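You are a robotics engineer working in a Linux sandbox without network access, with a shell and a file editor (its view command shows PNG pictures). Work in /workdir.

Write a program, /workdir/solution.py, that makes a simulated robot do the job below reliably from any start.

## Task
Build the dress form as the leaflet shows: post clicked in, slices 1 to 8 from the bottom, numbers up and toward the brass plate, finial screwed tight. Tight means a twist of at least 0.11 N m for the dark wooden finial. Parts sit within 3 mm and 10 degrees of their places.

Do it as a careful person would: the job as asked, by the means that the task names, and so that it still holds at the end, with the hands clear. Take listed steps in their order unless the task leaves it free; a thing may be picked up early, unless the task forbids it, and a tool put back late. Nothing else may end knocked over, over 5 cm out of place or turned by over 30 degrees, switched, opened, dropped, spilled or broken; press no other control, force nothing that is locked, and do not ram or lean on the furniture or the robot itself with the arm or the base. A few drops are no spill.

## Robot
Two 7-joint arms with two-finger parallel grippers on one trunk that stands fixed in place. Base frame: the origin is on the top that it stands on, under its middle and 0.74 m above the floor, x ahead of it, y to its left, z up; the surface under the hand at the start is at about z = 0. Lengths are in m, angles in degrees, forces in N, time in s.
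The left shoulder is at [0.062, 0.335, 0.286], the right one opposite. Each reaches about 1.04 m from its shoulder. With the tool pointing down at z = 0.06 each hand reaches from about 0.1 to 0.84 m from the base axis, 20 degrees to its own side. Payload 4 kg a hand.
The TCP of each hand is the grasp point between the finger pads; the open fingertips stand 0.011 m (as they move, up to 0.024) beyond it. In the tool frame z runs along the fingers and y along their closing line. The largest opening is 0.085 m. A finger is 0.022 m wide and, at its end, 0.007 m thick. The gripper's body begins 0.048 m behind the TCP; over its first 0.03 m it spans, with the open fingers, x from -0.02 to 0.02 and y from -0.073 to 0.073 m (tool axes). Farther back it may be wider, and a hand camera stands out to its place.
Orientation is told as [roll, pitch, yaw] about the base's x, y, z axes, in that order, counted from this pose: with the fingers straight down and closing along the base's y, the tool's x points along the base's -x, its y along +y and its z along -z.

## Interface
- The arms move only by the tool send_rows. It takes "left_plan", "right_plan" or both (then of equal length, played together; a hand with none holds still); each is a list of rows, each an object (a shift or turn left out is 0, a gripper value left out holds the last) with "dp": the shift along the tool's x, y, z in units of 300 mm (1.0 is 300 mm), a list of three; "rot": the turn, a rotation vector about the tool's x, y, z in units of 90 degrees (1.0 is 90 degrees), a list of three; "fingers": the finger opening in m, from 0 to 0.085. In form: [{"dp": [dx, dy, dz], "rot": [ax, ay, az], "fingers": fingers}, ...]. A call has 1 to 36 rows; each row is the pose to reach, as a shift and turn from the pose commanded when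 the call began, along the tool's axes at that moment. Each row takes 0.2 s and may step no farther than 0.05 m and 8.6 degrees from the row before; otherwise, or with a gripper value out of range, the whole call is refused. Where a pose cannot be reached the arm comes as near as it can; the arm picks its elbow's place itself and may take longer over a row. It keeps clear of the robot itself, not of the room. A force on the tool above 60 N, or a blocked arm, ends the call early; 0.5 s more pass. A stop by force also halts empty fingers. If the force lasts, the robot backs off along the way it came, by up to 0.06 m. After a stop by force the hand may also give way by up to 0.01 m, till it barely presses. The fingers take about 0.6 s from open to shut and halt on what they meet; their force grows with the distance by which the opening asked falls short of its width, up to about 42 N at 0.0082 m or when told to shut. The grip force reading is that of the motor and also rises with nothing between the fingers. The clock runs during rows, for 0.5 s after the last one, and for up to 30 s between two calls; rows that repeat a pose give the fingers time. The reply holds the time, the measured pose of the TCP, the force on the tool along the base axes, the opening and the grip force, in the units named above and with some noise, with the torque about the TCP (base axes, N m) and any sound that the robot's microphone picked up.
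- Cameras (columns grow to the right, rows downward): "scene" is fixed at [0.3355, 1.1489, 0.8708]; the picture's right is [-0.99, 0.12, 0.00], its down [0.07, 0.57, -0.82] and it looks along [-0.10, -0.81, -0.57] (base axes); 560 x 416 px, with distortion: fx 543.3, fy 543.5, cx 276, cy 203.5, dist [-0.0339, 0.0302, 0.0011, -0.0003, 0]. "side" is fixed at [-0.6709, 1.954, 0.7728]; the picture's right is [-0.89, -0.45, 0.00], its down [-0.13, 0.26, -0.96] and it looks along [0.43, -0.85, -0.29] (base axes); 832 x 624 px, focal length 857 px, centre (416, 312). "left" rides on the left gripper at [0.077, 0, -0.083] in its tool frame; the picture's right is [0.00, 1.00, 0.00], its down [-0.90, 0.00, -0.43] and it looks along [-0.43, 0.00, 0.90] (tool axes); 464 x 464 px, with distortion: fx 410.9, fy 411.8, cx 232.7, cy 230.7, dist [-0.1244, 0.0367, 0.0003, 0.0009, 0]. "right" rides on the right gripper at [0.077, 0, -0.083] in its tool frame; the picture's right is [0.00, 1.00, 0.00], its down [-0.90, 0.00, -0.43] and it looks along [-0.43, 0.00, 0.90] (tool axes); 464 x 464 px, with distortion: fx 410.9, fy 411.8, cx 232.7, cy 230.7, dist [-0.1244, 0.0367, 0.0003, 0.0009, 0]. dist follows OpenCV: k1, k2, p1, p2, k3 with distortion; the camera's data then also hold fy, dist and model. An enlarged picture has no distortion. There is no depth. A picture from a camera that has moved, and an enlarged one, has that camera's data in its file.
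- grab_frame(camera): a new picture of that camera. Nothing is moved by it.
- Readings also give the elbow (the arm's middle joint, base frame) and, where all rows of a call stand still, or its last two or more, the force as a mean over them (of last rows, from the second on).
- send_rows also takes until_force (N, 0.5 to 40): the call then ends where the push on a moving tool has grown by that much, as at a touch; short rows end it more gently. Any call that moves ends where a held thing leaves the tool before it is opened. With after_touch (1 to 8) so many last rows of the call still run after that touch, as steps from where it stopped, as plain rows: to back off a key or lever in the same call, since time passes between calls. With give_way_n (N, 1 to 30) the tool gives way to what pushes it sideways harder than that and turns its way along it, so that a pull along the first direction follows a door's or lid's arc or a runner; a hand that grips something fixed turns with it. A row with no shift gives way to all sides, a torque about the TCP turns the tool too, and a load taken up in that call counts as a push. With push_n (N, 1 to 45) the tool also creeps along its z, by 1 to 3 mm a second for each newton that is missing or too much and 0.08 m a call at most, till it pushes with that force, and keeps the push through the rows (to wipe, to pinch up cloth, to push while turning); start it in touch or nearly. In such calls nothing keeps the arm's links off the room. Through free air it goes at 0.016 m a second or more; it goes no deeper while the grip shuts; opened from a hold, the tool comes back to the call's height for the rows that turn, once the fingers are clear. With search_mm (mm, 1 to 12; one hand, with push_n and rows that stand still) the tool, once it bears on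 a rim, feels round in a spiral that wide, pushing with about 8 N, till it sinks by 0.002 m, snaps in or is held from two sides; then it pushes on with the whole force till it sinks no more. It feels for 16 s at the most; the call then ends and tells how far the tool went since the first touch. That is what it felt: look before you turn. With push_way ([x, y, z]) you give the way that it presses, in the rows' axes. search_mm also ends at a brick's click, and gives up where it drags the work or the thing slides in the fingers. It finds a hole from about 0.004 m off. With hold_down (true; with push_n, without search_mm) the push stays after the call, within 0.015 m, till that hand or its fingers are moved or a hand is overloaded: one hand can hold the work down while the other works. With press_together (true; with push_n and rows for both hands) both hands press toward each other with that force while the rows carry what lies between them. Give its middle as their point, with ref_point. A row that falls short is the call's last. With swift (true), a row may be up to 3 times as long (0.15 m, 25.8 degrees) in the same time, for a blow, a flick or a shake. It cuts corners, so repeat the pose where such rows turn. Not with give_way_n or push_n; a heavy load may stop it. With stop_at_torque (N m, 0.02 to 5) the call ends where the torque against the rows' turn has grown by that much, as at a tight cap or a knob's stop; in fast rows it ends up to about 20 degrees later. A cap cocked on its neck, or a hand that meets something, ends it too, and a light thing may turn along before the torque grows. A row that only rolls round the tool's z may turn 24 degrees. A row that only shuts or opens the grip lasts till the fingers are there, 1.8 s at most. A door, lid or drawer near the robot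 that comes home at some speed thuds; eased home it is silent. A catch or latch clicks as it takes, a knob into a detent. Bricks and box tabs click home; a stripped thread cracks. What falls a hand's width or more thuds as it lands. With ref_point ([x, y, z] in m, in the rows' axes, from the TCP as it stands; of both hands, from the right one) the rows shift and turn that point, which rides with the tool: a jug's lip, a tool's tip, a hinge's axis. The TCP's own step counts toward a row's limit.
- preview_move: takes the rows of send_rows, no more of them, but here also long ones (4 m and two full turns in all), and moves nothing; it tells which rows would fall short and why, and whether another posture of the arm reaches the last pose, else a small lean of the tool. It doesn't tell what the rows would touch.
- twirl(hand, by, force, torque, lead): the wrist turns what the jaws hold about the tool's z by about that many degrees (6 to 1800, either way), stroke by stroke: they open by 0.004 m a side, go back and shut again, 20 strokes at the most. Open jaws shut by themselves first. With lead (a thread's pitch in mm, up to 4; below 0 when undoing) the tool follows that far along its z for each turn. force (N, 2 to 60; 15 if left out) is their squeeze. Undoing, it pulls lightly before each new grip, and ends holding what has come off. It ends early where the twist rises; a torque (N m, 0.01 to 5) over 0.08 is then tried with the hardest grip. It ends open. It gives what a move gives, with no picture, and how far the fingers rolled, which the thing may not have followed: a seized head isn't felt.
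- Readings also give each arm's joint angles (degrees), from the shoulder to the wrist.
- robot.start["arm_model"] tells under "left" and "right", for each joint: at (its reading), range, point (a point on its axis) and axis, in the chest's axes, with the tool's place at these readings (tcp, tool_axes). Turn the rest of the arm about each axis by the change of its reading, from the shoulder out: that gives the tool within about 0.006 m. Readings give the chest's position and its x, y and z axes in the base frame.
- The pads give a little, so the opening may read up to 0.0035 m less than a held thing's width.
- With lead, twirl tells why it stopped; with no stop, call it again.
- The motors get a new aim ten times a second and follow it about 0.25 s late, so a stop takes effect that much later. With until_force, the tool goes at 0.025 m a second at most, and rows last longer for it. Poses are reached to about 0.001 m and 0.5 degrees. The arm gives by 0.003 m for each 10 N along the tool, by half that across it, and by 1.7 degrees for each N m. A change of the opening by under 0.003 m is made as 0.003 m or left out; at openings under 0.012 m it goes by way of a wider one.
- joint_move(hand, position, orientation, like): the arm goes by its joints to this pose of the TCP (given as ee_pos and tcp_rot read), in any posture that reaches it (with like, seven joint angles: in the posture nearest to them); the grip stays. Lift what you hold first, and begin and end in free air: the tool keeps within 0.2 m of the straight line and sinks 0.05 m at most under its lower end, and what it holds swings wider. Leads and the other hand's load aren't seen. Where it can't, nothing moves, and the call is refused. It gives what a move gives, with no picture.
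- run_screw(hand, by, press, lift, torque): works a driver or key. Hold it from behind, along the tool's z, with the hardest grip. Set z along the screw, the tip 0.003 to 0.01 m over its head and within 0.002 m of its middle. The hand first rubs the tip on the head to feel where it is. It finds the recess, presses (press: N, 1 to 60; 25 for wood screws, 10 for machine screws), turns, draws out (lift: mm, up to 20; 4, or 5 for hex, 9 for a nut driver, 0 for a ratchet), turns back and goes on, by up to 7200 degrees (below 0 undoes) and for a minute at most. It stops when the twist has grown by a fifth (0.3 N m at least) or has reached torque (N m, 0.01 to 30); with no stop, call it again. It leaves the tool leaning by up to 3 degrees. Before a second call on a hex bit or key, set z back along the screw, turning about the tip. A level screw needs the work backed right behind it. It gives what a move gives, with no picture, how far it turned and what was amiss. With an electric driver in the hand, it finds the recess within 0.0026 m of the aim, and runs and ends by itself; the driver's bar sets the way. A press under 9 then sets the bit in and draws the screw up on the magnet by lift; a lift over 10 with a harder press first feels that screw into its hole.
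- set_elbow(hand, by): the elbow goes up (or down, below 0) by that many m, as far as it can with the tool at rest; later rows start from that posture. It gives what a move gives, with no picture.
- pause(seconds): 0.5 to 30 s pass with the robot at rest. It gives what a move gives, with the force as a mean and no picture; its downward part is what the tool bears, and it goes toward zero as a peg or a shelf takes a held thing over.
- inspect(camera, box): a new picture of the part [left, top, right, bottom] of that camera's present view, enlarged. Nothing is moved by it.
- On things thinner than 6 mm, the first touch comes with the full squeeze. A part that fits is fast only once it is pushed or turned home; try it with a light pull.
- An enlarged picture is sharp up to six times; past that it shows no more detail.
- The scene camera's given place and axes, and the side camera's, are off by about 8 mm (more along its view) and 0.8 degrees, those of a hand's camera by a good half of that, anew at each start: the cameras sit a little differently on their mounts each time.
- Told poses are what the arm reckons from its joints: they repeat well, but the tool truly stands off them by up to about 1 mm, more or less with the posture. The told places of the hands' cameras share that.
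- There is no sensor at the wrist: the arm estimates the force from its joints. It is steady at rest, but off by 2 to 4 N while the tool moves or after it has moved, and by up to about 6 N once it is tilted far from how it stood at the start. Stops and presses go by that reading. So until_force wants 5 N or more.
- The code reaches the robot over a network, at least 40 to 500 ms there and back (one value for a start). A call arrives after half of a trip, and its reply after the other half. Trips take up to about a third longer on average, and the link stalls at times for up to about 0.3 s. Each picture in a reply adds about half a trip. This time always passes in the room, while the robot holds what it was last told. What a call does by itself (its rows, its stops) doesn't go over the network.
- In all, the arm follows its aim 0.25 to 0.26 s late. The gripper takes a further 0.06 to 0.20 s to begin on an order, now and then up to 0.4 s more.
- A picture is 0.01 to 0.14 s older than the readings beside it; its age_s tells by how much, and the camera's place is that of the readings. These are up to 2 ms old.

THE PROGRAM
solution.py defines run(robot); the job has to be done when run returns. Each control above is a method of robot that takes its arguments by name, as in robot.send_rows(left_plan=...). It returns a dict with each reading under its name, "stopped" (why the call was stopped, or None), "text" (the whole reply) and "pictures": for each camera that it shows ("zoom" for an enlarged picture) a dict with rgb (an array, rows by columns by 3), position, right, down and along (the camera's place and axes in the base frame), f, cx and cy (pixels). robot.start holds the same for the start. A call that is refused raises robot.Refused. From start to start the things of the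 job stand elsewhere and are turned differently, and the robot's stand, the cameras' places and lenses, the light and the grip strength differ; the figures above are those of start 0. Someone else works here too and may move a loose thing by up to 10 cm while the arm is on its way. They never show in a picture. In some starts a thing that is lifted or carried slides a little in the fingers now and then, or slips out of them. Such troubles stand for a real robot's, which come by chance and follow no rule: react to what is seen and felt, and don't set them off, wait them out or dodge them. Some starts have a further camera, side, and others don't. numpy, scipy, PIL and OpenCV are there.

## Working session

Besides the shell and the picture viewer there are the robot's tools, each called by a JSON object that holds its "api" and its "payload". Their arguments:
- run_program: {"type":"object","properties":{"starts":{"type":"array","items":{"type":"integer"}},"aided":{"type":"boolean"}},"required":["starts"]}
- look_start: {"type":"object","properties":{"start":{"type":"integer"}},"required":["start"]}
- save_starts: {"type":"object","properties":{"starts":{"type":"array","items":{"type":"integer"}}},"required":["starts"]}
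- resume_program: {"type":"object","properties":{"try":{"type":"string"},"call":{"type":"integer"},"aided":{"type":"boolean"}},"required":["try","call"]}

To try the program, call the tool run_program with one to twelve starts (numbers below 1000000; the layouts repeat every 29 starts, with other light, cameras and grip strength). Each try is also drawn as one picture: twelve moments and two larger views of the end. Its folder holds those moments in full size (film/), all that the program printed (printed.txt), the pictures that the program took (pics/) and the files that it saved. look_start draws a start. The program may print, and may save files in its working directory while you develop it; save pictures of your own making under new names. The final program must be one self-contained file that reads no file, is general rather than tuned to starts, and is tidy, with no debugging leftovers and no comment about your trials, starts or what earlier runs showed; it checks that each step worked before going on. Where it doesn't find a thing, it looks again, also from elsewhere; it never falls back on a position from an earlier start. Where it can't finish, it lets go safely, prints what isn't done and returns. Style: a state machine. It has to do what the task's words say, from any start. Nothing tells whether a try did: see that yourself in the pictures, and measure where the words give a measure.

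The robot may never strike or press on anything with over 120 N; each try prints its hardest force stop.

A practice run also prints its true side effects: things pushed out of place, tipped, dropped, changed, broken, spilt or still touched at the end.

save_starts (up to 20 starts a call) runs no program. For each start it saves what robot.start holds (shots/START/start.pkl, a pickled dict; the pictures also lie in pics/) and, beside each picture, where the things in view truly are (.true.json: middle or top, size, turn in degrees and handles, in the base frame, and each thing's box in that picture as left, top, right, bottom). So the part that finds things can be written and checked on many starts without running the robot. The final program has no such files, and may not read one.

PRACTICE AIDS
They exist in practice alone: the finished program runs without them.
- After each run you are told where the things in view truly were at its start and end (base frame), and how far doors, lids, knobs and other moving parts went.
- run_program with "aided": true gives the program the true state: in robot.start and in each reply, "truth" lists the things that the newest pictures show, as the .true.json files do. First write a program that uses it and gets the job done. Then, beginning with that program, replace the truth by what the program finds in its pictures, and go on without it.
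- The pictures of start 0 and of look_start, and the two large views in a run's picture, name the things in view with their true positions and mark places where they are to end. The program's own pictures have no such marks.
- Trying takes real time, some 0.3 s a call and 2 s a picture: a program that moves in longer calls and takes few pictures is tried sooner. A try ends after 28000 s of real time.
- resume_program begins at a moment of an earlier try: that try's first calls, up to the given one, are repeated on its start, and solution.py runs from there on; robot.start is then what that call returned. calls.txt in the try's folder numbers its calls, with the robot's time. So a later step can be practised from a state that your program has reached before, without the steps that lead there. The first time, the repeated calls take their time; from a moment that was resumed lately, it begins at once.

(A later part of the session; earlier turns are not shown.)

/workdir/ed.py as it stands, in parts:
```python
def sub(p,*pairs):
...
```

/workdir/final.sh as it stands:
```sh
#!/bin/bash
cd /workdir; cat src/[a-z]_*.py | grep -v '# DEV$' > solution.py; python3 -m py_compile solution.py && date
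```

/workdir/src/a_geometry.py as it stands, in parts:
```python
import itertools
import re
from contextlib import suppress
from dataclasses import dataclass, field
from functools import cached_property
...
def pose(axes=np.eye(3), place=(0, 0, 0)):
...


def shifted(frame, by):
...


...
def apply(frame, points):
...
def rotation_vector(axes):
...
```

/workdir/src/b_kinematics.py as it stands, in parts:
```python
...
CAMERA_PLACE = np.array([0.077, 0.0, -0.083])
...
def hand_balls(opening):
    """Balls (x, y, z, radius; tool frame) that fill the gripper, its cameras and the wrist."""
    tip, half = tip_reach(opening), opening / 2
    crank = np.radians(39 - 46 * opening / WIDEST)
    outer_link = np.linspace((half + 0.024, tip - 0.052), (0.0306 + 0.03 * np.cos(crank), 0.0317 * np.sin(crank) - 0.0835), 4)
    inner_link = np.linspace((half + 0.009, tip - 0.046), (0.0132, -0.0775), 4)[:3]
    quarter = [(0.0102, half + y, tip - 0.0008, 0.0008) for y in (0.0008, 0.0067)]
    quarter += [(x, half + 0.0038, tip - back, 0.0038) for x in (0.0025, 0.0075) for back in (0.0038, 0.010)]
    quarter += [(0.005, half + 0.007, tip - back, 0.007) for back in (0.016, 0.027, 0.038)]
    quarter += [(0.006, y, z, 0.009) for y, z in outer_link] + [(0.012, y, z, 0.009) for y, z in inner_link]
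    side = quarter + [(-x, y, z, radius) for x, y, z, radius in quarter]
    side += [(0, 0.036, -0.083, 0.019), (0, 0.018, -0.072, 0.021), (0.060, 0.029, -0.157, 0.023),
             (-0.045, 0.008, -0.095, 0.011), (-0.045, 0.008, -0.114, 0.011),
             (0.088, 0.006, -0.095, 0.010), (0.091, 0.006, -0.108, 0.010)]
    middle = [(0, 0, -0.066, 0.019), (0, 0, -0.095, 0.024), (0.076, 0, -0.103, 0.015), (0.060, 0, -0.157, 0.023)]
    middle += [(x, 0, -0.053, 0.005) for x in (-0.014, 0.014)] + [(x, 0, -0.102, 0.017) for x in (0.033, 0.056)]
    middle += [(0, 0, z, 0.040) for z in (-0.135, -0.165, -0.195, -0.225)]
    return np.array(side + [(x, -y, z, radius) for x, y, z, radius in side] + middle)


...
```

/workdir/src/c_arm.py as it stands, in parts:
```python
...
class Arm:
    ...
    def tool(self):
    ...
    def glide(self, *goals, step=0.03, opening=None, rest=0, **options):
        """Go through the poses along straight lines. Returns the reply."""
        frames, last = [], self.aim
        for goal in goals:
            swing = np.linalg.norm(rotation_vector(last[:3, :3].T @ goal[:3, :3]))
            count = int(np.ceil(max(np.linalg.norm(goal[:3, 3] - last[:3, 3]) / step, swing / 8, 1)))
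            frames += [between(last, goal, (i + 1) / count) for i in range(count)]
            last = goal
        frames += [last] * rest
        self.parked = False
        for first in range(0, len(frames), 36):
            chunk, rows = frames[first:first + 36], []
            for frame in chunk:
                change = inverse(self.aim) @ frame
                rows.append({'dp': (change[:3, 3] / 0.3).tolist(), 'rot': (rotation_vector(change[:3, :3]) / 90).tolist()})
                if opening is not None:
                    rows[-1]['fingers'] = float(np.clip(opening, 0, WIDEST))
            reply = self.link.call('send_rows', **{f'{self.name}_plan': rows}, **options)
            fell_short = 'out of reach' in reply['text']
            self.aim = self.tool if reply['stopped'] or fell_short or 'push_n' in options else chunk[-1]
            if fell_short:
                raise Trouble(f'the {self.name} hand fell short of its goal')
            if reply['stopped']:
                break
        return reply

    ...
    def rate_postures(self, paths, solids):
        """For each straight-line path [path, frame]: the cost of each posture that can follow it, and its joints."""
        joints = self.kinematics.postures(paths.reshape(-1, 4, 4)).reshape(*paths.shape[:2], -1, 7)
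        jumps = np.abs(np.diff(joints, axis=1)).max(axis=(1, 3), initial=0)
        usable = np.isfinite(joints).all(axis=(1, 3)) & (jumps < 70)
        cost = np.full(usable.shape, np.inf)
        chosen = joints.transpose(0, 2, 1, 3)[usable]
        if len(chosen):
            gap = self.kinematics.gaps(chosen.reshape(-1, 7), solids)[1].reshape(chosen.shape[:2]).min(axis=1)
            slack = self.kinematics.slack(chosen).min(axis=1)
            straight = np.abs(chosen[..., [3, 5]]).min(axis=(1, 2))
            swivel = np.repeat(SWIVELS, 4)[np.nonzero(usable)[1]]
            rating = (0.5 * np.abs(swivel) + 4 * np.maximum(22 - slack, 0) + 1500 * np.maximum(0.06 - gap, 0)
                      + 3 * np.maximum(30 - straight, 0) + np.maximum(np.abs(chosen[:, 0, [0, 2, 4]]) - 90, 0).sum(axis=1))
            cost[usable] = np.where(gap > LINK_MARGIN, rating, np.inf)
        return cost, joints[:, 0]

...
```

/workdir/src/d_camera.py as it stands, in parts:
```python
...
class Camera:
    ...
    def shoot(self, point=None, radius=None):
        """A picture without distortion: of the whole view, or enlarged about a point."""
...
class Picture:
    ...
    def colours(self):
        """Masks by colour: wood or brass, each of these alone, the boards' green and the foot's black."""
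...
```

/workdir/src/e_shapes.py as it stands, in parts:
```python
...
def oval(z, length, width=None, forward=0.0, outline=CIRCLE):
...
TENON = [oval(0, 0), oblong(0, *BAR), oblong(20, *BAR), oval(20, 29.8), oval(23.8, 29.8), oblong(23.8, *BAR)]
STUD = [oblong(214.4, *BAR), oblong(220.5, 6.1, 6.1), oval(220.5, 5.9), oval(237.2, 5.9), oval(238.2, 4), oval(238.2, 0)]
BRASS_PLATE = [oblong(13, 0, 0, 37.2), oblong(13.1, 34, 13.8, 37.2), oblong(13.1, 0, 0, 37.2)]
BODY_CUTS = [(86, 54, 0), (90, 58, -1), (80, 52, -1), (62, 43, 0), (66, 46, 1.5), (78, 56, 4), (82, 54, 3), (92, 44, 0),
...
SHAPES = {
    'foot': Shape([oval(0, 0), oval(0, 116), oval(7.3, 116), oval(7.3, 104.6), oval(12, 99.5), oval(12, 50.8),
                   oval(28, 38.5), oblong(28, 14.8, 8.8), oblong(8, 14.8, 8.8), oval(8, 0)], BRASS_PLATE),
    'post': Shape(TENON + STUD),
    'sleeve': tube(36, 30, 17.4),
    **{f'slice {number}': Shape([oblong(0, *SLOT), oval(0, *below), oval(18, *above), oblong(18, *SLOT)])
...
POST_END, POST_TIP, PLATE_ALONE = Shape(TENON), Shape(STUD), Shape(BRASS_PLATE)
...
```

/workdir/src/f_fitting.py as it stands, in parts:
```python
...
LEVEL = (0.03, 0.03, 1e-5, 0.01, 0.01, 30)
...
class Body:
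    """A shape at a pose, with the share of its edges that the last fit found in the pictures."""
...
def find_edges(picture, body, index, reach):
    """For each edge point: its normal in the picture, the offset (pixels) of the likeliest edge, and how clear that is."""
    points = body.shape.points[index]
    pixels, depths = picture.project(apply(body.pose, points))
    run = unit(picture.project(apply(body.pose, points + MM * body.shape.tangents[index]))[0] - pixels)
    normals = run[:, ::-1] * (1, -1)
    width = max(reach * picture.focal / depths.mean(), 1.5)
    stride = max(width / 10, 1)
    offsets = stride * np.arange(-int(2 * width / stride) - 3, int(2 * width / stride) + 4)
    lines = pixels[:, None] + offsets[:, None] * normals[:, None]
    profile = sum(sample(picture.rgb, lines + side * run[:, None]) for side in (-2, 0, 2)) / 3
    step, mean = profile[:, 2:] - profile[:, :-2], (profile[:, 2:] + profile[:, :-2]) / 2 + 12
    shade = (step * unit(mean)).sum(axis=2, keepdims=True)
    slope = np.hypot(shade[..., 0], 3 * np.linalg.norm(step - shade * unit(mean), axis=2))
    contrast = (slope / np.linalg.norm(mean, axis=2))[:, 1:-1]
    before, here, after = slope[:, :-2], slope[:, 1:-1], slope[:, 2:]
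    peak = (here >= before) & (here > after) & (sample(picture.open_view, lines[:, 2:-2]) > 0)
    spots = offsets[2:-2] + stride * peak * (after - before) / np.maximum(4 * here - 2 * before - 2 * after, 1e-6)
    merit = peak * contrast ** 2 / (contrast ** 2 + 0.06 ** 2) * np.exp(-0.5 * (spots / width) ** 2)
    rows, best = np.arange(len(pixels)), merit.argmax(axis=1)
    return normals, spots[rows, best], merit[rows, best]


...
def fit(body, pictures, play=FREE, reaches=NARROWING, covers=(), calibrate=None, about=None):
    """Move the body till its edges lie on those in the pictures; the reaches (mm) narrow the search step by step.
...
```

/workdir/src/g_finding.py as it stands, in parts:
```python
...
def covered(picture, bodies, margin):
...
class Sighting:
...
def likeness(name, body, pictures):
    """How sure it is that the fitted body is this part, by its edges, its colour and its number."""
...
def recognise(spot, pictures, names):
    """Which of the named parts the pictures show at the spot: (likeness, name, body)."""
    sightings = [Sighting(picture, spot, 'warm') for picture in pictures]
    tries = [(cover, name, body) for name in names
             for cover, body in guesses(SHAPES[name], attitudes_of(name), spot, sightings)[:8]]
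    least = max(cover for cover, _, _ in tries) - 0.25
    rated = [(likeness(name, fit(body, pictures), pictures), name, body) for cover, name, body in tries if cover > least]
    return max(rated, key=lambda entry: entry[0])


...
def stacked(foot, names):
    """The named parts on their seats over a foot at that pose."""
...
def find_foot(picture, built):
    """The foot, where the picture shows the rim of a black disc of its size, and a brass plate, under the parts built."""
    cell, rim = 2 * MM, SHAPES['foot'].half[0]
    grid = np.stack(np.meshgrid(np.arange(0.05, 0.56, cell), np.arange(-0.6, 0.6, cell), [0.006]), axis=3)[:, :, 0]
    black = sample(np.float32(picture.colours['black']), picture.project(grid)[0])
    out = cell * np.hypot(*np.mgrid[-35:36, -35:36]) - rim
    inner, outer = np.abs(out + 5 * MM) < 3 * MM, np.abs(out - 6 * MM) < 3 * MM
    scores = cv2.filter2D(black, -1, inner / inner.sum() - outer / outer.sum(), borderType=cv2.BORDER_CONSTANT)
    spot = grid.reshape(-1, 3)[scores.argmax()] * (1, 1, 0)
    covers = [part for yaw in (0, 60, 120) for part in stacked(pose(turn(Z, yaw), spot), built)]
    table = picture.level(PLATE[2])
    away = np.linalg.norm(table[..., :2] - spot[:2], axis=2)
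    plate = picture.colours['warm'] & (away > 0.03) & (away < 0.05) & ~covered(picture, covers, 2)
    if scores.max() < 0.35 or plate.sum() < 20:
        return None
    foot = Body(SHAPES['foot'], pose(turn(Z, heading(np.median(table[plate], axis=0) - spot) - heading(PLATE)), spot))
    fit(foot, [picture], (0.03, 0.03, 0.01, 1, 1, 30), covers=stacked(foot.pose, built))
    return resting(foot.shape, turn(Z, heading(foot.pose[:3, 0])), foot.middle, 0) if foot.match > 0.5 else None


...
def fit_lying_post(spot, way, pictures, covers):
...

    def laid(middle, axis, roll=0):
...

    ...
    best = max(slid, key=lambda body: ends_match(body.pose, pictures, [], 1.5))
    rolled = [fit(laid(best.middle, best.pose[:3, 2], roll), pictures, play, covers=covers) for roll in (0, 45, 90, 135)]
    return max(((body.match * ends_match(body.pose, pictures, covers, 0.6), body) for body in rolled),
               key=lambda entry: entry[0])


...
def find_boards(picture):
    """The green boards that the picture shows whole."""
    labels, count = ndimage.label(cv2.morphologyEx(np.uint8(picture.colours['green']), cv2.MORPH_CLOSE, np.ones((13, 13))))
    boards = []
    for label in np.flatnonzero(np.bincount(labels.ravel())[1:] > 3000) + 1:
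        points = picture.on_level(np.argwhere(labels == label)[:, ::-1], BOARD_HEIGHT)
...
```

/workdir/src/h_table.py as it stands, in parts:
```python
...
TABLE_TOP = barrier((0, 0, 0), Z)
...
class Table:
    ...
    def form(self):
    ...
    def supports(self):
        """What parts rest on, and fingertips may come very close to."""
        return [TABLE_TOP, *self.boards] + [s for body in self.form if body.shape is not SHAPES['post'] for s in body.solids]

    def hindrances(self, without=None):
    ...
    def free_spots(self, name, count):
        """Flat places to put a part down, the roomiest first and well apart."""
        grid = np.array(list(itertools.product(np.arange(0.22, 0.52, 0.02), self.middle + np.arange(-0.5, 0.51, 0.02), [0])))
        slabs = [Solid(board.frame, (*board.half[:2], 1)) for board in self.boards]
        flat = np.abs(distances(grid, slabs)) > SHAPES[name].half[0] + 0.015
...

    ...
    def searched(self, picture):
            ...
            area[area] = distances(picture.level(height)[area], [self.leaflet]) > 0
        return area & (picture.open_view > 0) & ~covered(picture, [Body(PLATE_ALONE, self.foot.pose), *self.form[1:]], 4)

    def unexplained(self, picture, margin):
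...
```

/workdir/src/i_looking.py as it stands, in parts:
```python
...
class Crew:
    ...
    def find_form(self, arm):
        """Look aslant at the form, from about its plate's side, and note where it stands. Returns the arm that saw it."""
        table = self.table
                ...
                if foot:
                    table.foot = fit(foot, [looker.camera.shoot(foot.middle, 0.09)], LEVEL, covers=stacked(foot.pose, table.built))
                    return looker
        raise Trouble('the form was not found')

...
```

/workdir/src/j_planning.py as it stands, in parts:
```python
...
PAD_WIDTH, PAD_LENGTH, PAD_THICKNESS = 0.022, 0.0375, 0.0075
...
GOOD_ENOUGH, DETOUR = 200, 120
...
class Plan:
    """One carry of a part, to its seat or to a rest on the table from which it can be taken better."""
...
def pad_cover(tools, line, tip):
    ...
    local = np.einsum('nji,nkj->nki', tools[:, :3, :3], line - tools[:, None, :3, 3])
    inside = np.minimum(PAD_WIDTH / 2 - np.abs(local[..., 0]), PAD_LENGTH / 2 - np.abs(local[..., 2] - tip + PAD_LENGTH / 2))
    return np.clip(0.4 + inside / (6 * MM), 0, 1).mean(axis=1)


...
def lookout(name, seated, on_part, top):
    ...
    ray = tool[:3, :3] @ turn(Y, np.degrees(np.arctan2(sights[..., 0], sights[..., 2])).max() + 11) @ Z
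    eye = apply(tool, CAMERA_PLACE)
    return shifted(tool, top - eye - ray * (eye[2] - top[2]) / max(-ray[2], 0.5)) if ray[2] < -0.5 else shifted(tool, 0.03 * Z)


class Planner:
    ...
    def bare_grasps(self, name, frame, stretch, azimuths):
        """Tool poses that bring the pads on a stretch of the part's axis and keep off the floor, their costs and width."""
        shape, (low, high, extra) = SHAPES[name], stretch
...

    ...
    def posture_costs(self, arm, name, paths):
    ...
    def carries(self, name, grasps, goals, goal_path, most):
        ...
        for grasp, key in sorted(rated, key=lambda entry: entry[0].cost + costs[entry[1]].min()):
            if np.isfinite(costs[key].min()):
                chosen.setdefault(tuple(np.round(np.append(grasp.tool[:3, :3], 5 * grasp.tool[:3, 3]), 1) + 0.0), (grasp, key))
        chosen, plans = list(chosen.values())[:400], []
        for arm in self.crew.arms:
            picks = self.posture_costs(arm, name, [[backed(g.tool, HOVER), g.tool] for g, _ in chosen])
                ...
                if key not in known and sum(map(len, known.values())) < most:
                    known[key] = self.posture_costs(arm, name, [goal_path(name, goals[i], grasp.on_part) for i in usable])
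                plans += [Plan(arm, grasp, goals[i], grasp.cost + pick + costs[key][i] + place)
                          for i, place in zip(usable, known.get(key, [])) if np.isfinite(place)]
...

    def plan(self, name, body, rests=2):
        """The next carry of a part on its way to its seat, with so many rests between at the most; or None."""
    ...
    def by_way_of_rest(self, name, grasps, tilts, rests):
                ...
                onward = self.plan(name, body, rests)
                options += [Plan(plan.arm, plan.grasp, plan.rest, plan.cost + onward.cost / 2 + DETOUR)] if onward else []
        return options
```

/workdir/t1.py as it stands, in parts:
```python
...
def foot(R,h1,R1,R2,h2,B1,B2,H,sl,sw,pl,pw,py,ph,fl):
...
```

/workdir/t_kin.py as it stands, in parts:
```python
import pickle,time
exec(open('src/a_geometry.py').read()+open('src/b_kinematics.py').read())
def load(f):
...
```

```bash
cd /workdir && export OMP_NUM_THREADS=1 OPENBLAS_NUM_THREADS=1 && cp -r src src_before_tidy && python3 - <<'E'
from ed import sub
sub('a_geometry.py',("from dataclasses import dataclass, field","from dataclasses import dataclass"))
sub('b_kinematics.py',("""    outer_link = np.linspace((half + 0.024, tip - 0.052), (0.0306 + 0.03 * np.cos(crank), 0.0317 * np.sin(crank) - 0.0835), 4)
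""","""    knuckle = (0.0306 + 0.03 * np.cos(crank), 0.0317 * np.sin(crank) - 0.0835)
    outer_link = np.linspace((half + 0.024, tip - 0.052), knuckle, 4)
"""))
sub('c_arm.py',("""                rows.append({'dp': (change[:3, 3] / 0.3).tolist(), 'rot': (rotation_vector(change[:3, :3]) / 90).tolist()})
""","""                shift, swing = change[:3, 3] / 0.3, rotation_vector(change[:3, :3]) / 90
                rows.append({'dp': shift.tolist(), 'rot': swing.tolist()})
"""),
("""            rating = (0.5 * np.abs(swivel)""","""            twisted = np.maximum(np.abs(chosen[:, 0, [0, 2, 4]]) - 90, 0).sum(axis=1)
            rating = (0.5 * np.abs(swivel)"""),
("""0) + np.maximum(np.abs(chosen[:, 0, [0, 2, 4]]) - 90, 0).sum(axis=1))
""","""0) + twisted)
"""))
sub('e_shapes.py',("oval(237.2, 5.9), oval(238.2, 4), oval(238.2, 0)]","oval(237.2, 5.9), oval(238.2, 4),\n        oval(238.2, 0)]"))
sub('f_fitting.py',("the offset (pixels) of the likeliest edge, and how clear that is.","the offset (pixels) of the likeliest edge, and its clarity."))
sub('g_finding.py',("""    rated = [(likeness(name, fit(body, pictures), pictures), name, body) for cover, name, body in tries if cover > least]
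""","""    rated = [(likeness(name, fit(body, pictures), pictures), name, body)
             for cover, name, body in tries if cover > least]
"""),
("The foot, where the picture shows the rim of a black disc of its size, and a brass plate, under the parts built.","The foot under the parts built, where the picture shows a black disc of its size with a brass plate; or None."),
("""    rolled = [fit(laid(best.middle, best.pose[:3, 2], roll), pictures, play, covers=covers) for roll in (0, 45, 90, 135)]
""","""    rolled = [fit(laid(best.middle, best.pose[:3, 2], roll), pictures, play, covers=covers)
              for roll in (0, 45, 90, 135)]
"""),
("""    labels, count = ndimage.label(cv2.morphologyEx(np.uint8(picture.colours['green']), cv2.MORPH_CLOSE, np.ones((13, 13))))
    boards = []
""","""    green = cv2.morphologyEx(np.uint8(picture.colours['green']), cv2.MORPH_CLOSE, np.ones((13, 13)))
    labels, boards = ndimage.label(green)[0], []
"""))
sub('h_table.py',("""        return [TABLE_TOP, *self.boards] + [s for body in self.form if body.shape is not SHAPES['post'] for s in body.solids]
""","""        bodies = [body for body in self.form if body.shape is not SHAPES['post']]
        return [TABLE_TOP, *self.boards] + [solid for body in bodies for solid in body.solids]
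"""),
("""        grid = np.array(list(itertools.product(np.arange(0.22, 0.52, 0.02), self.middle + np.arange(-0.5, 0.51, 0.02), [0])))
""","""        ahead, aside = np.arange(0.22, 0.52, 0.02), self.middle + np.arange(-0.5, 0.51, 0.02)
        grid = np.array(list(itertools.product(ahead, aside, [0])))
"""),
("""        return area & (picture.open_view > 0) & ~covered(picture, [Body(PLATE_ALONE, self.foot.pose), *self.form[1:]], 4)
""","""        on_foot = covered(picture, [Body(PLATE_ALONE, self.foot.pose), *self.form[1:]], 4)
        return area & (picture.open_view > 0) & ~on_foot
"""))
sub('i_looking.py',("Look aslant at the form, from about its plate's side, and note where it stands. Returns the arm that saw it.","Look aslant at the form from its plate's side, and note where it stands. Returns the arm that saw it."),
("""                    table.foot = fit(foot, [looker.camera.shoot(foot.middle, 0.09)], LEVEL, covers=stacked(foot.pose, table.built))
""","""                    close = looker.camera.shoot(foot.middle, 0.09)
                    table.foot = fit(foot, [close], LEVEL, covers=stacked(foot.pose, table.built))
"""))
sub('j_planning.py',("""    inside = np.minimum(PAD_WIDTH / 2 - np.abs(local[..., 0]), PAD_LENGTH / 2 - np.abs(local[..., 2] - tip + PAD_LENGTH / 2))
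""","""    inside = np.minimum(PAD_WIDTH / 2 - np.abs(local[..., 0]),
                        PAD_LENGTH / 2 - np.abs(local[..., 2] - tip + PAD_LENGTH / 2))
"""),
("""    eye = apply(tool, CAMERA_PLACE)
    return shifted(tool, top - eye - ray * (eye[2] - top[2]) / max(-ray[2], 0.5)) if ray[2] < -0.5 else shifted(tool, 0.03 * Z)
""","""    eye = apply(tool, CAMERA_PLACE)
    return shifted(tool, top - eye + ray * (eye[2] - top[2]) / ray[2] if ray[2] < -0.5 else 0.03 * Z)
"""),
("Tool poses that bring the pads on a stretch of the part's axis and keep off the floor, their costs and width.","Tool poses that bring the pads on a stretch of the part's axis, clear of the floor; their costs and width."),
("""            if np.isfinite(costs[key].min()):
                chosen.setdefault(tuple(np.round(np.append(grasp.tool[:3, :3], 5 * grasp.tool[:3, 3]), 1) + 0.0), (grasp, key))
""","""            if np.isfinite(costs[key].min()):
                roughly = np.round(np.append(grasp.tool[:3, :3], 5 * grasp.tool[:3, 3]), 1) + 0.0
                chosen.setdefault(tuple(roughly), (grasp, key))
"""),
("""                    known[key] = self.posture_costs(arm, name, [goal_path(name, goals[i], grasp.on_part) for i in usable])
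""","""                    paths = [goal_path(name, goals[i], grasp.on_part) for i in usable]
                    known[key] = self.posture_costs(arm, name, paths)
"""),
("""                options += [Plan(plan.arm, plan.grasp, plan.rest, plan.cost + onward.cost / 2 + DETOUR)] if onward else []
""","""                if onward:
                    options.append(Plan(plan.arm, plan.grasp, plan.rest, plan.cost + onward.cost / 2 + DETOUR))
"""))
sub('a_geometry.py',("import itertools\n",'''"""Builds the dress form: post, sleeve, slices 1 to 8, neck, disc and finial.

The hands' cameras find the parts by fitting their shapes to the edges in the pictures. A planner chooses the hand and
the grasp for each part, by way of a rest on the table where it has to be turned over or taken anew. The state machine
in Job, at the end of the file, carries the parts one by one, checks each step, and recovers from those that fail.
"""
import itertools
'''))
E
grep -nE '^.{121,}$' src/[a-z]_*.py | grep -v '# DEV$' | cut -c1-170; ./mk.sh && timeout 550 python3 world.py 3 2>&1 | tail -4 | cut -c1-300
```

```text
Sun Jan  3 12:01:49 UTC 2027
The dress form is built.
3 t 624 cpu 71 built 13 {}
```

```bash
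cd /workdir && ./final.sh && wc -l solution.py && grep -c DEV solution.py; tail -5 solution.py; cp solution.py final_v1.py
```

```text
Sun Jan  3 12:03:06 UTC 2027
2163 solution.py
0


def run(robot):
    job = Job(robot)
    job.run(job.look_around)
```

{"api": "run_program", "payload": {"starts": [174,175,176,177,178,179,180,181,182,183]}}

```text
start 174: the program ran to its end; ended at 1101 s after 423 calls; force stops 0; side effects: none; picture: runs/034_start174/film.png
truly, at the start (base frame, m): dress form foot middle [0.239, -0.011, 0.014], turned -92.0 degrees; long dark sleeve middle [0.415, 0.346, 0.015], turned -174.0 degrees; dress form slice middle [0.271, -0.317, 0.017], turned -90.0 degrees; dress form slice middle [0.361, 0.257, 0.017], turned 90.0 degrees; dress form slice middle [0.263, 0.17, 0.017], turned 79.0 degrees; dress form slice middle [0.35, -0.167, 0.017], turned 15.0 degrees; dress form slice middle [0.24, 0.309, 0.017], turned -10.0 degrees; dress form slice middle [0.366, -0.318, 0.017], turned 82.0 degrees; dress form slice middle [0.359, 0.132, 0.017], turned -86.0 degrees; dress form slice middle [0.222, -0.207, 0.016], turned 168.0 degrees; short pale neck middle [0.337, -0.442, 0.009], turned -109.0 degrees; brass neck disc middle [0.449, -0.225, 0.012], turned -140.0 degrees; flat metal post middle [0.438, 0.09, 0.017], turned -90.0 degrees; dark wooden finial middle [0.441, -0.156, 0.022], turned 83.0 degrees; dress form leaflet middle [0.619, -0.076, 0.133], turned -87.0 degrees; finial board middle [0.358, -0.255, 0.009], turned -90.0 degrees
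truly, at the end (base frame, m): dress form foot middle [0.24, -0.011, 0.014], turned -98.0 degrees; long dark sleeve middle [0.24, -0.011, 0.05], turned 35.0 degrees; dress form slice middle [0.241, -0.011, 0.077], turned -99.0 degrees; dress form slice middle [0.241, -0.011, 0.095], turned -99.0 degrees; dress form slice middle [0.241, -0.011, 0.113], turned -99.0 degrees; dress form slice middle [0.238, -0.01, 0.131], turned -100.0 degrees; dress form slice middle [0.236, -0.01, 0.149], turned -100.0 degrees; dress form slice middle [0.236, -0.01, 0.166], turned -99.0 degrees; dress form slice middle [0.237, -0.01, 0.184], turned -99.0 degrees; dress form slice middle [0.239, -0.011, 0.202], turned -100.0 degrees; short pale neck middle [0.239, -0.011, 0.22], turned 167.0 degrees; brass neck disc middle [0.239, -0.011, 0.233], turned 162.0 degrees; flat metal post middle [0.24, -0.011, 0.128], turned 81.0 degrees; dark wooden finial middle [0.24, -0.011, 0.254], turned -76.0 degrees
The dress form is built.

start 175: the program ran to its end; ended at 1102 s after 501 calls; force stops 0; side effects: none; picture: runs/034_start175/film.png
truly, at the start (base frame, m): dress form foot middle [0.329, -0.03, 0.014], turned -100.0 degrees; long dark sleeve middle [0.47, 0.041, 0.015], turned -175.0 degrees; dress form slice middle [0.274, -0.372, 0.017], turned -111.0 degrees; dress form slice middle [0.351, 0.296, 0.017], turned 95.0 degrees; dress form slice middle [0.26, 0.102, 0.017], turned -104.0 degrees; dress form slice middle [0.352, -0.215, 0.017], turned -34.0 degrees; dress form slice middle [0.214, 0.297, 0.014], turned -134.0 degrees; dress form slice middle [0.366, -0.318, 0.017], turned 82.0 degrees; dress form slice middle [0.359, 0.132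, 0.017], turned -86.0 degrees; dress form slice middle [0.217, -0.214, 0.015], turned 118.0 degrees; short pale neck middle [0.433, -0.215, 0.017], turned -169.0 degrees; brass neck disc middle [0.487, -0.169, 0.012], turned -83.0 degrees; flat metal post middle [0.465, 0.176, 0.018], turned 0.0 degrees; dark wooden finial middle [0.534, -0.284, 0.013], turned 163.0 degrees; dress form leaflet middle [0.623, -0.03, 0.133], turned -90.0 degrees; post board middle [0.358, 0.195, 0.016], turned -90.0 degrees
truly, at the end (base frame, m): dress form foot middle [0.329, -0.03, 0.014], turned -102.0 degrees; long dark sleeve middle [0.328, -0.031, 0.05], turned -58.0 degrees; dress form slice middle [0.329, -0.031, 0.077], turned -103.0 degrees; dress form slice middle [0.33, -0.031, 0.095], turned -103.0 degrees; dress form slice middle [0.33, -0.03, 0.113], turned -103.0 degrees; dress form slice middle [0.328, -0.031, 0.131], turned -103.0 degrees; dress form slice middle [0.324, -0.03, 0.149], turned -103.0 degrees; dress form slice middle [0.326, -0.029, 0.166], turned -103.0 degrees; dress form slice middle [0.326, -0.03, 0.184], turned -103.0 degrees; dress form slice middle [0.329, -0.03, 0.202], turned -103.0 degrees; short pale neck middle [0.329, -0.031, 0.22], turned -173.0 degrees; brass neck disc middle [0.33, -0.03, 0.233], turned -90.0 degrees; flat metal post middle [0.329, -0.03, 0.128], turned -103.0 degrees; dark wooden finial middle [0.329, -0.03, 0.254], turned 30.0 degrees
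slice 1: it is not seen in the fingers
slice 6: the fingers did not get hold of it
slice 6: it is not seen on its seat
The dress form is built.

start 176: the program ran to its end; ended at 1063 s after 425 calls; force stops 0; side effects: none; picture: runs/034_start176/film.png
truly, at the start (base frame, m): dress form foot middle [0.299, -0.129, 0.014], turned -88.0 degrees; long dark sleeve middle [0.476, 0.02, 0.026], turned 111.0 degrees; dress form slice middle [0.245, -0.465, 0.017], turned 85.0 degrees; dress form slice middle [0.323, 0.203, 0.017], turned -57.0 degrees; dress form slice middle [0.234, 0.034, 0.017], turned -134.0 degrees; dress form slice middle [0.364, -0.299, 0.017], turned -107.0 degrees; dress form slice middle [0.216, 0.166, 0.014], turned -83.0 degrees; dress form slice middle [0.377, -0.418, 0.017], turned 87.0 degrees; dress form slice middle [0.35, -0.004, 0.017], turned 36.0 degrees; dress form slice middle [0.266, -0.257, 0.017], turned -127.0 degrees; short pale neck middle [0.443, -0.431, 0.017], turned 56.0 degrees; brass neck disc middle [0.471, -0.349, 0.012], turned -47.0 degrees; flat metal post middle [0.509, 0.235, 0.011], turned 87.0 degrees; dark wooden finial middle [0.453, -0.293, 0.025], turned 83.0 degrees; dress form leaflet middle [0.613, -0.126, 0.133], turned -90.0 degrees; post board middle [0.358, 0.095, 0.016], turned -90.0 degrees
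truly, at the end (base frame, m): dress form foot middle [0.298, -0.129, 0.014], turned -88.0 degrees; long dark sleeve middle [0.298, -0.13, 0.05], turned 85.0 degrees; dress form slice middle [0.299, -0.129, 0.077], turned -89.0 degrees; dress form slice middle [0.3, -0.129, 0.095], turned -88.0 degrees; dress form slice middle [0.3, -0.128, 0.113], turned -89.0 degrees; dress form slice middle [0.297, -0.129, 0.131], turned -89.0 degrees; dress form slice middle [0.294, -0.129, 0.149], turned -88.0 degrees; dress form slice middle [0.295, -0.129, 0.167], turned -89.0 degrees; dress form slice middle [0.295, -0.129, 0.185], turned -88.0 degrees; dress form slice middle [0.298, -0.128, 0.203], turned -90.0 degrees; short pale neck middle [0.299, -0.129, 0.221], turned 107.0 degrees; brass neck disc middle [0.298, -0.129, 0.234], turned 25.0 degrees; flat metal post middle [0.298, -0.129, 0.128], turned 91.0 degrees; dark wooden finial middle [0.298, -0.129, 0.255], turned 10.0 degrees
finial: it does not lie where it did
The dress form is built.

start 177: the program ran to its end; ended at 1176 s after 535 calls; force stops 0; side effects: none; picture: runs/034_start177/film.png
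truly, at the start (base frame, m): dress form foot middle [0.315, -0.22, 0.014], turned -90.0 degrees; long dark sleeve middle [0.503, 0.106, 0.022], turned -36.0 degrees; dress form slice middle [0.225, -0.505, 0.017], turned -34.0 degrees; dress form slice middle [0.361, 0.058, 0.017], turned 90.0 degrees; dress form slice middle [0.245, -0.096, 0.017], turned -36.0 degrees; dress form slice middle [0.332, -0.395, 0.017], turned 13.0 degrees; dress form slice middle [0.268, 0.101, 0.017], turned -92.0 degrees; dress form slice middle [0.366, -0.518, 0.017], turned 82.0 degrees; dress form slice middle [0.359, -0.068, 0.017], turned -86.0 degrees; dress form slice middle [0.218, -0.39, 0.016], turned 30.0 degrees; short pale neck middle [0.47, -0.597, 0.013], turned -64.0 degrees; brass neck disc middle [0.494, -0.441, 0.01], turned -170.0 degrees; flat metal post middle [0.473, 0.006, 0.017], turned 0.0 degrees; dark wooden finial middle [0.515, -0.54, 0.014], turned -52.0 degrees; finial board middle [0.358, -0.455, 0.009], turned -90.0 degrees; dress form leaflet middle [0.626, -0.263, 0.133], turned -91.0 degrees
truly, at the end (base frame, m): dress form foot middle [0.314, -0.22, 0.014], turned -91.0 degrees; long dark sleeve middle [0.314, -0.22, 0.05], turned -106.0 degrees; dress form slice middle [0.315, -0.219, 0.077], turned -90.0 degrees; dress form slice middle [0.316, -0.22, 0.095], turned -92.0 degrees; dress form slice middle [0.315, -0.22, 0.113], turned -92.0 degrees; dress form slice middle [0.313, -0.219, 0.131], turned -91.0 degrees; dress form slice middle [0.311, -0.219, 0.149], turned -92.0 degrees; dress form slice middle [0.311, -0.219, 0.167], turned -91.0 degrees; dress form slice middle [0.311, -0.22, 0.185], turned -91.0 degrees; dress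 form slice middle [0.315, -0.22, 0.203], turned -91.0 degrees; short pale neck middle [0.315, -0.219, 0.221], turned -8.0 degrees; brass neck disc middle [0.314, -0.219, 0.234], turned -82.0 degrees; flat metal post middle [0.314, -0.22, 0.128], turned 89.0 degrees; dark wooden finial middle [0.314, -0.22, 0.255], turned 127.0 degrees
slice 3: it slipped out of the fingers
slice 5: the right arm was stopped on its way: stopped (right hand): the held thing left the tool; the commanded pose is now the measured one
slice 8: the left arm was stopped on its way: stopped (left hand): the held thing left the tool; the commanded pose is now the measured one
The dress form is built.

start 178: the program ran to its end; ended at 1173 s after 446 calls; force stops 0; side effects: none; picture: runs/034_start178/film.png
truly, at the start (base frame, m): dress form foot middle [0.322, -0.234, 0.014], turned -66.0 degrees; long dark sleeve middle [0.51, 0.083, 0.015], turned 79.0 degrees; dress form slice middle [0.214, -0.517, 0.015], turned -167.0 degrees; dress form slice middle [0.384, 0.016, 0.017], turned 11.0 degrees; dress form slice middle [0.232, -0.063, 0.017], turned 34.0 degrees; dress form slice middle [0.412, -0.411, 0.017], turned 172.0 degrees; dress form slice middle [0.262, 0.1, 0.017], turned 43.0 degrees; dress form slice middle [0.366, -0.518, 0.017], turned 82.0 degrees; dress form slice middle [0.332, -0.096, 0.017], turned 88.0 degrees; dress form slice middle [0.235, -0.408, 0.017], turned -33.0 degrees; short pale neck middle [0.475, -0.357, 0.017], turned -90.0 degrees; brass neck disc middle [0.427, -0.598, 0.008], turned -121.0 degrees; flat metal post middle [0.458, 0.133, 0.015], turned -59.0 degrees; dark wooden finial middle [0.479, -0.4, 0.022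], turned 65.0 degrees; finial board middle [0.358, -0.455, 0.009], turned -90.0 degrees; dress form leaflet middle [0.618, -0.251, 0.133], turned -90.0 degrees
truly, at the end (base frame, m): dress form foot middle [0.321, -0.233, 0.014], turned -68.0 degrees; long dark sleeve middle [0.321, -0.233, 0.05], turned -11.0 degrees; dress form slice middle [0.322, -0.233, 0.077], turned -68.0 degrees; dress form slice middle [0.323, -0.233, 0.095], turned -68.0 degrees; dress form slice middle [0.322, -0.233, 0.113], turned -67.0 degrees; dress form slice middle [0.32, -0.234, 0.131], turned -67.0 degrees; dress form slice middle [0.317, -0.234, 0.149], turned -67.0 degrees; dress form slice middle [0.317, -0.235, 0.167], turned -67.0 degrees; dress form slice middle [0.318, -0.234, 0.185], turned -69.0 degrees; dress form slice middle [0.321, -0.233, 0.203], turned -68.0 degrees; short pale neck middle [0.322, -0.233, 0.221], turned -97.0 degrees; brass neck disc middle [0.321, -0.233, 0.234], turned -123.0 degrees; flat metal post middle [0.321, -0.233, 0.128], turned 112.0 degrees; dark wooden finial middle [0.321, -0.233, 0.255], turned -176.0 degrees
finial: it does not lie where it did
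The dress form is built.

start 179: the program ran to its end; ended at 1098 s after 447 calls; force stops 0; side effects: none; picture: runs/034_start179/film.png
truly, at the start (base frame, m): dress form foot middle [0.235, 0.016, 0.014], turned 15.0 degrees; long dark sleeve middle [0.491, 0.154, 0.026], turned -90.0 degrees; dress form slice middle [0.271, -0.268, 0.017], turned -90.0 degrees; dress form slice middle [0.368, 0.307, 0.017], turned 92.0 degrees; dress form slice middle [0.249, 0.186, 0.017], turned -163.0 degrees; dress form slice middle [0.412, -0.124, 0.017], turned -87.0 degrees; dress form slice middle [0.27, 0.346, 0.017], turned 110.0 degrees; dress form slice middle [0.377, -0.284, 0.017], turned 38.0 degrees; dress form slice middle [0.384, 0.197, 0.017], turned -112.0 degrees; dress form slice middle [0.248, -0.128, 0.017], turned 41.0 degrees; short pale neck middle [0.499, -0.277, 0.013], turned 162.0 degrees; brass neck disc middle [0.448, -0.205, 0.012], turned 90.0 degrees; flat metal post middle [0.447, 0.361, 0.015], turned 162.0 degrees; dark wooden finial middle [0.497, -0.168, 0.015], turned 1.0 degrees; dress form leaflet middle [0.628, 0.009, 0.133], turned -90.0 degrees; post board middle [0.367, 0.244, 0.016], turned -88.0 degrees
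truly, at the end (base frame, m): dress form foot middle [0.235, 0.017, 0.014], turned 11.0 degrees; long dark sleeve middle [0.235, 0.017, 0.05], turned 101.0 degrees; dress form slice middle [0.234, 0.018, 0.077], turned 13.0 degrees; dress form slice middle [0.235, 0.018, 0.095], turned 12.0 degrees; dress form slice middle [0.234, 0.018, 0.113], turned 12.0 degrees; dress form slice middle [0.235, 0.015, 0.131], turned 12.0 degrees; dress form slice middle [0.236, 0.013, 0.149], turned 13.0 degrees; dress form slice middle [0.235, 0.012, 0.167], turned 12.0 degrees; dress form slice middle [0.236, 0.013, 0.185], turned 12.0 degrees; dress form slice middle [0.235, 0.017, 0.203], turned 12.0 degrees; short pale neck middle [0.234, 0.016, 0.221], turned 16.0 degrees; brass neck disc middle [0.234, 0.016, 0.234], turned 42.0 degrees; flat metal post middle [0.235, 0.017, 0.128], turned 12.0 degrees; dark wooden finial middle [0.235, 0.017, 0.255], turned -121.0 degrees
The dress form is built.

start 180: the program ran to its end; ended at 916 s after 403 calls; force stops 0; side effects: none; picture: runs/034_start180/film.png
truly, at the start (base frame, m): dress form foot middle [0.291, -0.233, 0.014], turned -77.0 degrees; long dark sleeve middle [0.476, -0.081, 0.026], turned -151.0 degrees; dress form slice middle [0.231, -0.533, 0.017], turned 17.0 degrees; dress form slice middle [0.331, 0.089, 0.017], turned -86.0 degrees; dress form slice middle [0.271, -0.067, 0.017], turned -82.0 degrees; dress form slice middle [0.335, -0.387, 0.017], turned 100.0 degrees; dress form slice middle [0.214, 0.044, 0.014], turned 105.0 degrees; dress form slice middle [0.352, -0.484, 0.017], turned -107.0 degrees; dress form slice middle [0.361, -0.076, 0.017], turned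 -98.0 degrees; dress form slice middle [0.242, -0.403, 0.017], turned 160.0 degrees; short pale neck middle [0.492, -0.59, 0.014], turned 48.0 degrees; brass neck disc middle [0.485, -0.427, 0.012], turned 152.0 degrees; flat metal post middle [0.469, 0.09, 0.015], turned 69.0 degrees; dark wooden finial middle [0.474, -0.339, 0.022], turned -139.0 degrees; finial board middle [0.358, -0.455, 0.009], turned -90.0 degrees; post board middle [0.358, -0.005, 0.016], turned -90.0 degrees
truly, at the end (base frame, m): dress form foot middle [0.291, -0.232, 0.014], turned -77.0 degrees; long dark sleeve middle [0.291, -0.232, 0.05], turned 171.0 degrees; dress form slice middle [0.292, -0.232, 0.077], turned -78.0 degrees; dress form slice middle [0.292, -0.233, 0.095], turned -77.0 degrees; dress form slice middle [0.292, -0.233, 0.113], turned -77.0 degrees; dress form slice middle [0.29, -0.233, 0.131], turned -77.0 degrees; dress form slice middle [0.288, -0.234, 0.149], turned -78.0 degrees; dress form slice middle [0.287, -0.234, 0.167], turned -78.0 degrees; dress form slice middle [0.288, -0.234, 0.185], turned -78.0 degrees; dress form slice middle [0.292, -0.233, 0.203], turned -78.0 degrees; short pale neck middle [0.291, -0.233, 0.221], turned 104.0 degrees; brass neck disc middle [0.292, -0.233, 0.234], turned -165.0 degrees; flat metal post middle [0.291, -0.232, 0.128], turned 102.0 degrees; dark wooden finial middle [0.291, -0.232, 0.255], turned -180.0 degrees
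The dress form is built.

start 181: the program ran to its end; ended at 1030 s after 446 calls; force stops 0; side effects: none; picture: runs/034_start181/film.png
truly, at the start (base frame, m): dress form foot middle [0.307, -0.132, 0.014], turned -97.0 degrees; long dark sleeve middle [0.476, -0.018, 0.026], turned 19.0 degrees; dress form slice middle [0.261, -0.455, 0.017], turned 85.0 degrees; dress form slice middle [0.361, 0.158, 0.017], turned 90.0 degrees; dress form slice middle [0.282, 0.044, 0.017], turned -32.0 degrees; dress form slice middle [0.385, -0.282, 0.017], turned 65.0 degrees; dress form slice middle [0.262, 0.175, 0.017], turned -122.0 degrees; dress form slice middle [0.358, -0.396, 0.017], turned -157.0 degrees; dress form slice middle [0.396, 0.034, 0.017], turned -58.0 degrees; dress form slice middle [0.27, -0.292, 0.017], turned -84.0 degrees; short pale neck middle [0.452, -0.373, 0.017], turned -31.0 degrees; brass neck disc middle [0.501, -0.49, 0.008], turned -92.0 degrees; flat metal post middle [0.448, 0.214, 0.015], turned 98.0 degrees; dark wooden finial middle [0.485, -0.288, 0.022], turned 147.0 degrees; dress form leaflet middle [0.623, -0.13, 0.133], turned -90.0 degrees; finial board middle [0.358, -0.355, 0.009], turned -90.0 degrees
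truly, at the end (base frame, m): dress form foot middle [0.306, -0.131, 0.014], turned -99.0 degrees; long dark sleeve middle [0.307, -0.131, 0.05], turned 1.0 degrees; dress form slice middle [0.307, -0.132, 0.077], turned -98.0 degrees; dress form slice middle [0.307, -0.131, 0.095], turned -99.0 degrees; dress form slice middle [0.307, -0.131, 0.113], turned -99.0 degrees; dress form slice middle [0.305, -0.131, 0.131], turned -98.0 degrees; dress form slice middle [0.302, -0.13, 0.149], turned -99.0 degrees; dress form slice middle [0.302, -0.13, 0.166], turned -99.0 degrees; dress form slice middle [0.303, -0.13, 0.184], turned -100.0 degrees; dress form slice middle [0.306, -0.131, 0.202], turned -100.0 degrees; short pale neck middle [0.307, -0.131, 0.22], turned -25.0 degrees; brass neck disc middle [0.307, -0.13, 0.233], turned -16.0 degrees; flat metal post middle [0.306, -0.131, 0.128], turned 81.0 degrees; dark wooden finial middle [0.306, -0.131, 0.254], turned -23.0 degrees
slice 2: the fingers did not get hold of it
finial: it does not lie where it did
The dress form is built.

start 182: the program ran to its end; ended at 1179 s after 484 calls; force stops 0; side effects: none; picture: runs/034_start182/film.png
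truly, at the start (base frame, m): dress form foot middle [0.278, 0.067, 0.014], turned 178.0 degrees; long dark sleeve middle [0.451, 0.191, 0.026], turned -51.0 degrees; dress form slice middle [0.273, -0.262, 0.017], turned 155.0 degrees; dress form slice middle [0.387, 0.396, 0.017], turned -86.0 degrees; dress form slice middle [0.243, 0.267, 0.017], turned -127.0 degrees; dress form slice middle [0.336, -0.059, 0.017], turned -137.0 degrees; dress form slice middle [0.217, 0.399, 0.015], turned 6.0 degrees; dress form slice middle [0.362, -0.176, 0.017], turned 180.0 degrees; dress form slice middle [0.37, 0.265, 0.017], turned -178.0 degrees; dress form slice middle [0.219, -0.139, 0.015], turned 78.0 degrees; short pale neck middle [0.446, -0.179, 0.017], turned -162.0 degrees; brass neck disc middle [0.417, -0.291, 0.01], turned -4.0 degrees; flat metal post middle [0.509, 0.45, 0.01], turned 10.0 degrees; dark wooden finial middle [0.46, -0.089, 0.022], turned 43.0 degrees; dress form leaflet middle [0.629, 0.09, 0.133], turned -90.0 degrees; finial board middle [0.358, -0.155, 0.009], turned -90.0 degrees
truly, at the end (base frame, m): dress form foot middle [0.278, 0.067, 0.014], turned 175.0 degrees; long dark sleeve middle [0.278, 0.066, 0.05], turned -56.0 degrees; dress form slice middle [0.277, 0.065, 0.077], turned 175.0 degrees; dress form slice middle [0.277, 0.066, 0.095], turned 175.0 degrees; dress form slice middle [0.277, 0.066, 0.113], turned 177.0 degrees; dress form slice middle [0.278, 0.068, 0.131], turned 177.0 degrees; dress form slice middle [0.279, 0.07, 0.149], turned 174.0 degrees; dress form slice middle [0.278, 0.07, 0.167], turned 174.0 degrees; dress form slice middle [0.278, 0.07, 0.185], turned 175.0 degrees; dress form slice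 middle [0.278, 0.066, 0.203], turned 175.0 degrees; short pale neck middle [0.279, 0.066, 0.221], turned -167.0 degrees; brass neck disc middle [0.278, 0.066, 0.234], turned 101.0 degrees; flat metal post middle [0.278, 0.067, 0.128], turned -5.0 degrees; dark wooden finial middle [0.278, 0.067, 0.255], turned 97.0 degrees
finial: the left arm was stopped on its way: stopped (left hand): the held thing left the tool; the commanded pose is now the measured one
finial: it does not lie where it did
The dress form is built.

start 183: the program ran to its end; ended at 1203 s after 479 calls; force stops 0; side effects: none; picture: runs/034_start183/film.png
truly, at the start (base frame, m): dress form foot middle [0.29, -0.213, 0.014], turned -88.0 degrees; long dark sleeve middle [0.45, -0.008, 0.026], turned -54.0 degrees; dress form slice middle [0.25, -0.545, 0.017], turned -43.0 degrees; dress form slice middle [0.362, 0.112, 0.017], turned -11.0 degrees; dress form slice middle [0.229, -0.045, 0.017], turned 143.0 degrees; dress form slice middle [0.38, -0.37, 0.017], turned 67.0 degrees; dress form slice middle [0.239, 0.106, 0.017], turned -157.0 degrees; dress form slice middle [0.381, -0.505, 0.017], turned 29.0 degrees; dress form slice middle [0.36, -0.08, 0.017], turned -107.0 degrees; dress form slice middle [0.226, -0.408, 0.015], turned -63.0 degrees; short pale neck middle [0.463, -0.579, 0.017], turned -124.0 degrees; brass neck disc middle [0.493, -0.487, 0.012], turned 34.0 degrees; flat metal post middle [0.467, 0.131, 0.015], turned 92.0 degrees; dark wooden finial middle [0.462, -0.349, 0.022], turned 160.0 degrees; post board middle [0.357, 0.0, 0.016], turned -88.0 degrees; dress form leaflet middle [0.62, -0.225, 0.133], turned -87.0 degrees
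truly, at the end (base frame, m): dress form foot middle [0.29, -0.213, 0.014], turned -88.0 degrees; long dark sleeve middle [0.29, -0.214, 0.05], turned -122.0 degrees; dress form slice middle [0.291, -0.212, 0.077], turned -87.0 degrees; dress form slice middle [0.292, -0.213, 0.095], turned -89.0 degrees; dress form slice middle [0.292, -0.212, 0.113], turned -88.0 degrees; dress form slice middle [0.289, -0.213, 0.131], turned -88.0 degrees; dress form slice middle [0.287, -0.213, 0.149], turned -88.0 degrees; dress form slice middle [0.286, -0.213, 0.167], turned -88.0 degrees; dress form slice middle [0.288, -0.213, 0.185], turned -88.0 degrees; dress form slice middle [0.291, -0.213, 0.203], turned -88.0 degrees; short pale neck middle [0.291, -0.213, 0.221], turned -71.0 degrees; brass neck disc middle [0.291, -0.212, 0.234], turned 127.0 degrees; flat metal post middle [0.29, -0.213, 0.128], turned 92.0 degrees; dark wooden finial middle [0.29, -0.213, 0.255], turned -130.0 degrees
slice 3: it slipped out of the fingers
finial: it does not lie where it did
finial: it slipped out of the fingers
The dress form is built.
```

```bash
cd /workdir && ls runs/034_start174 runs/034_start174/film && python3 - <<'E'
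from PIL import Image
import glob
print(Image.open('/workdir/runs/034_start174/film.png').size)
for s in (174,177):
    p=sorted(glob.glob(f'/workdir/runs/034_start{s}/pics/*.png')); print(s,len(p),p[-3:])
E
cmp solution.py final_v1.py && echo same
```

```text
runs/034_start174:
calls.txt
film
film.png
pics
printed.txt
solution.py

runs/034_start174/film:
00_0s.png
01_28s.png
02_67s.png
03_123s.png
04_201s.png
05_249s.png
06_351s.png
07_438s.png
08_605s.png
09_747s.png
10_1004s.png
11_1101s.png
(1280, 1000)
174 138 ['/workdir/runs/034_start174/pics/443_zoom.png', '/workdir/runs/034_start174/pics/448_zoom.png', '/workdir/runs/034_start174/pics/471_zoom.png']
177 167 ['/workdir/runs/034_start177/pics/559_zoom.png', '/workdir/runs/034_start177/pics/563_zoom.png', '/workdir/runs/034_start177/pics/583_zoom.png']
same
```

```bash
cd /workdir && cmp solution.py final_v1.py && echo same && wc -l solution.py && ls runs | tail -12 && ls runs/034_start174
```

```text
same
2163 solution.py
032_start164
033_start164
034_start174
034_start175
034_start176
034_start177
034_start178
034_start179
034_start180
034_start181
034_start182
034_start183
calls.txt
film
film.png
pics
printed.txt
solution.py
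```

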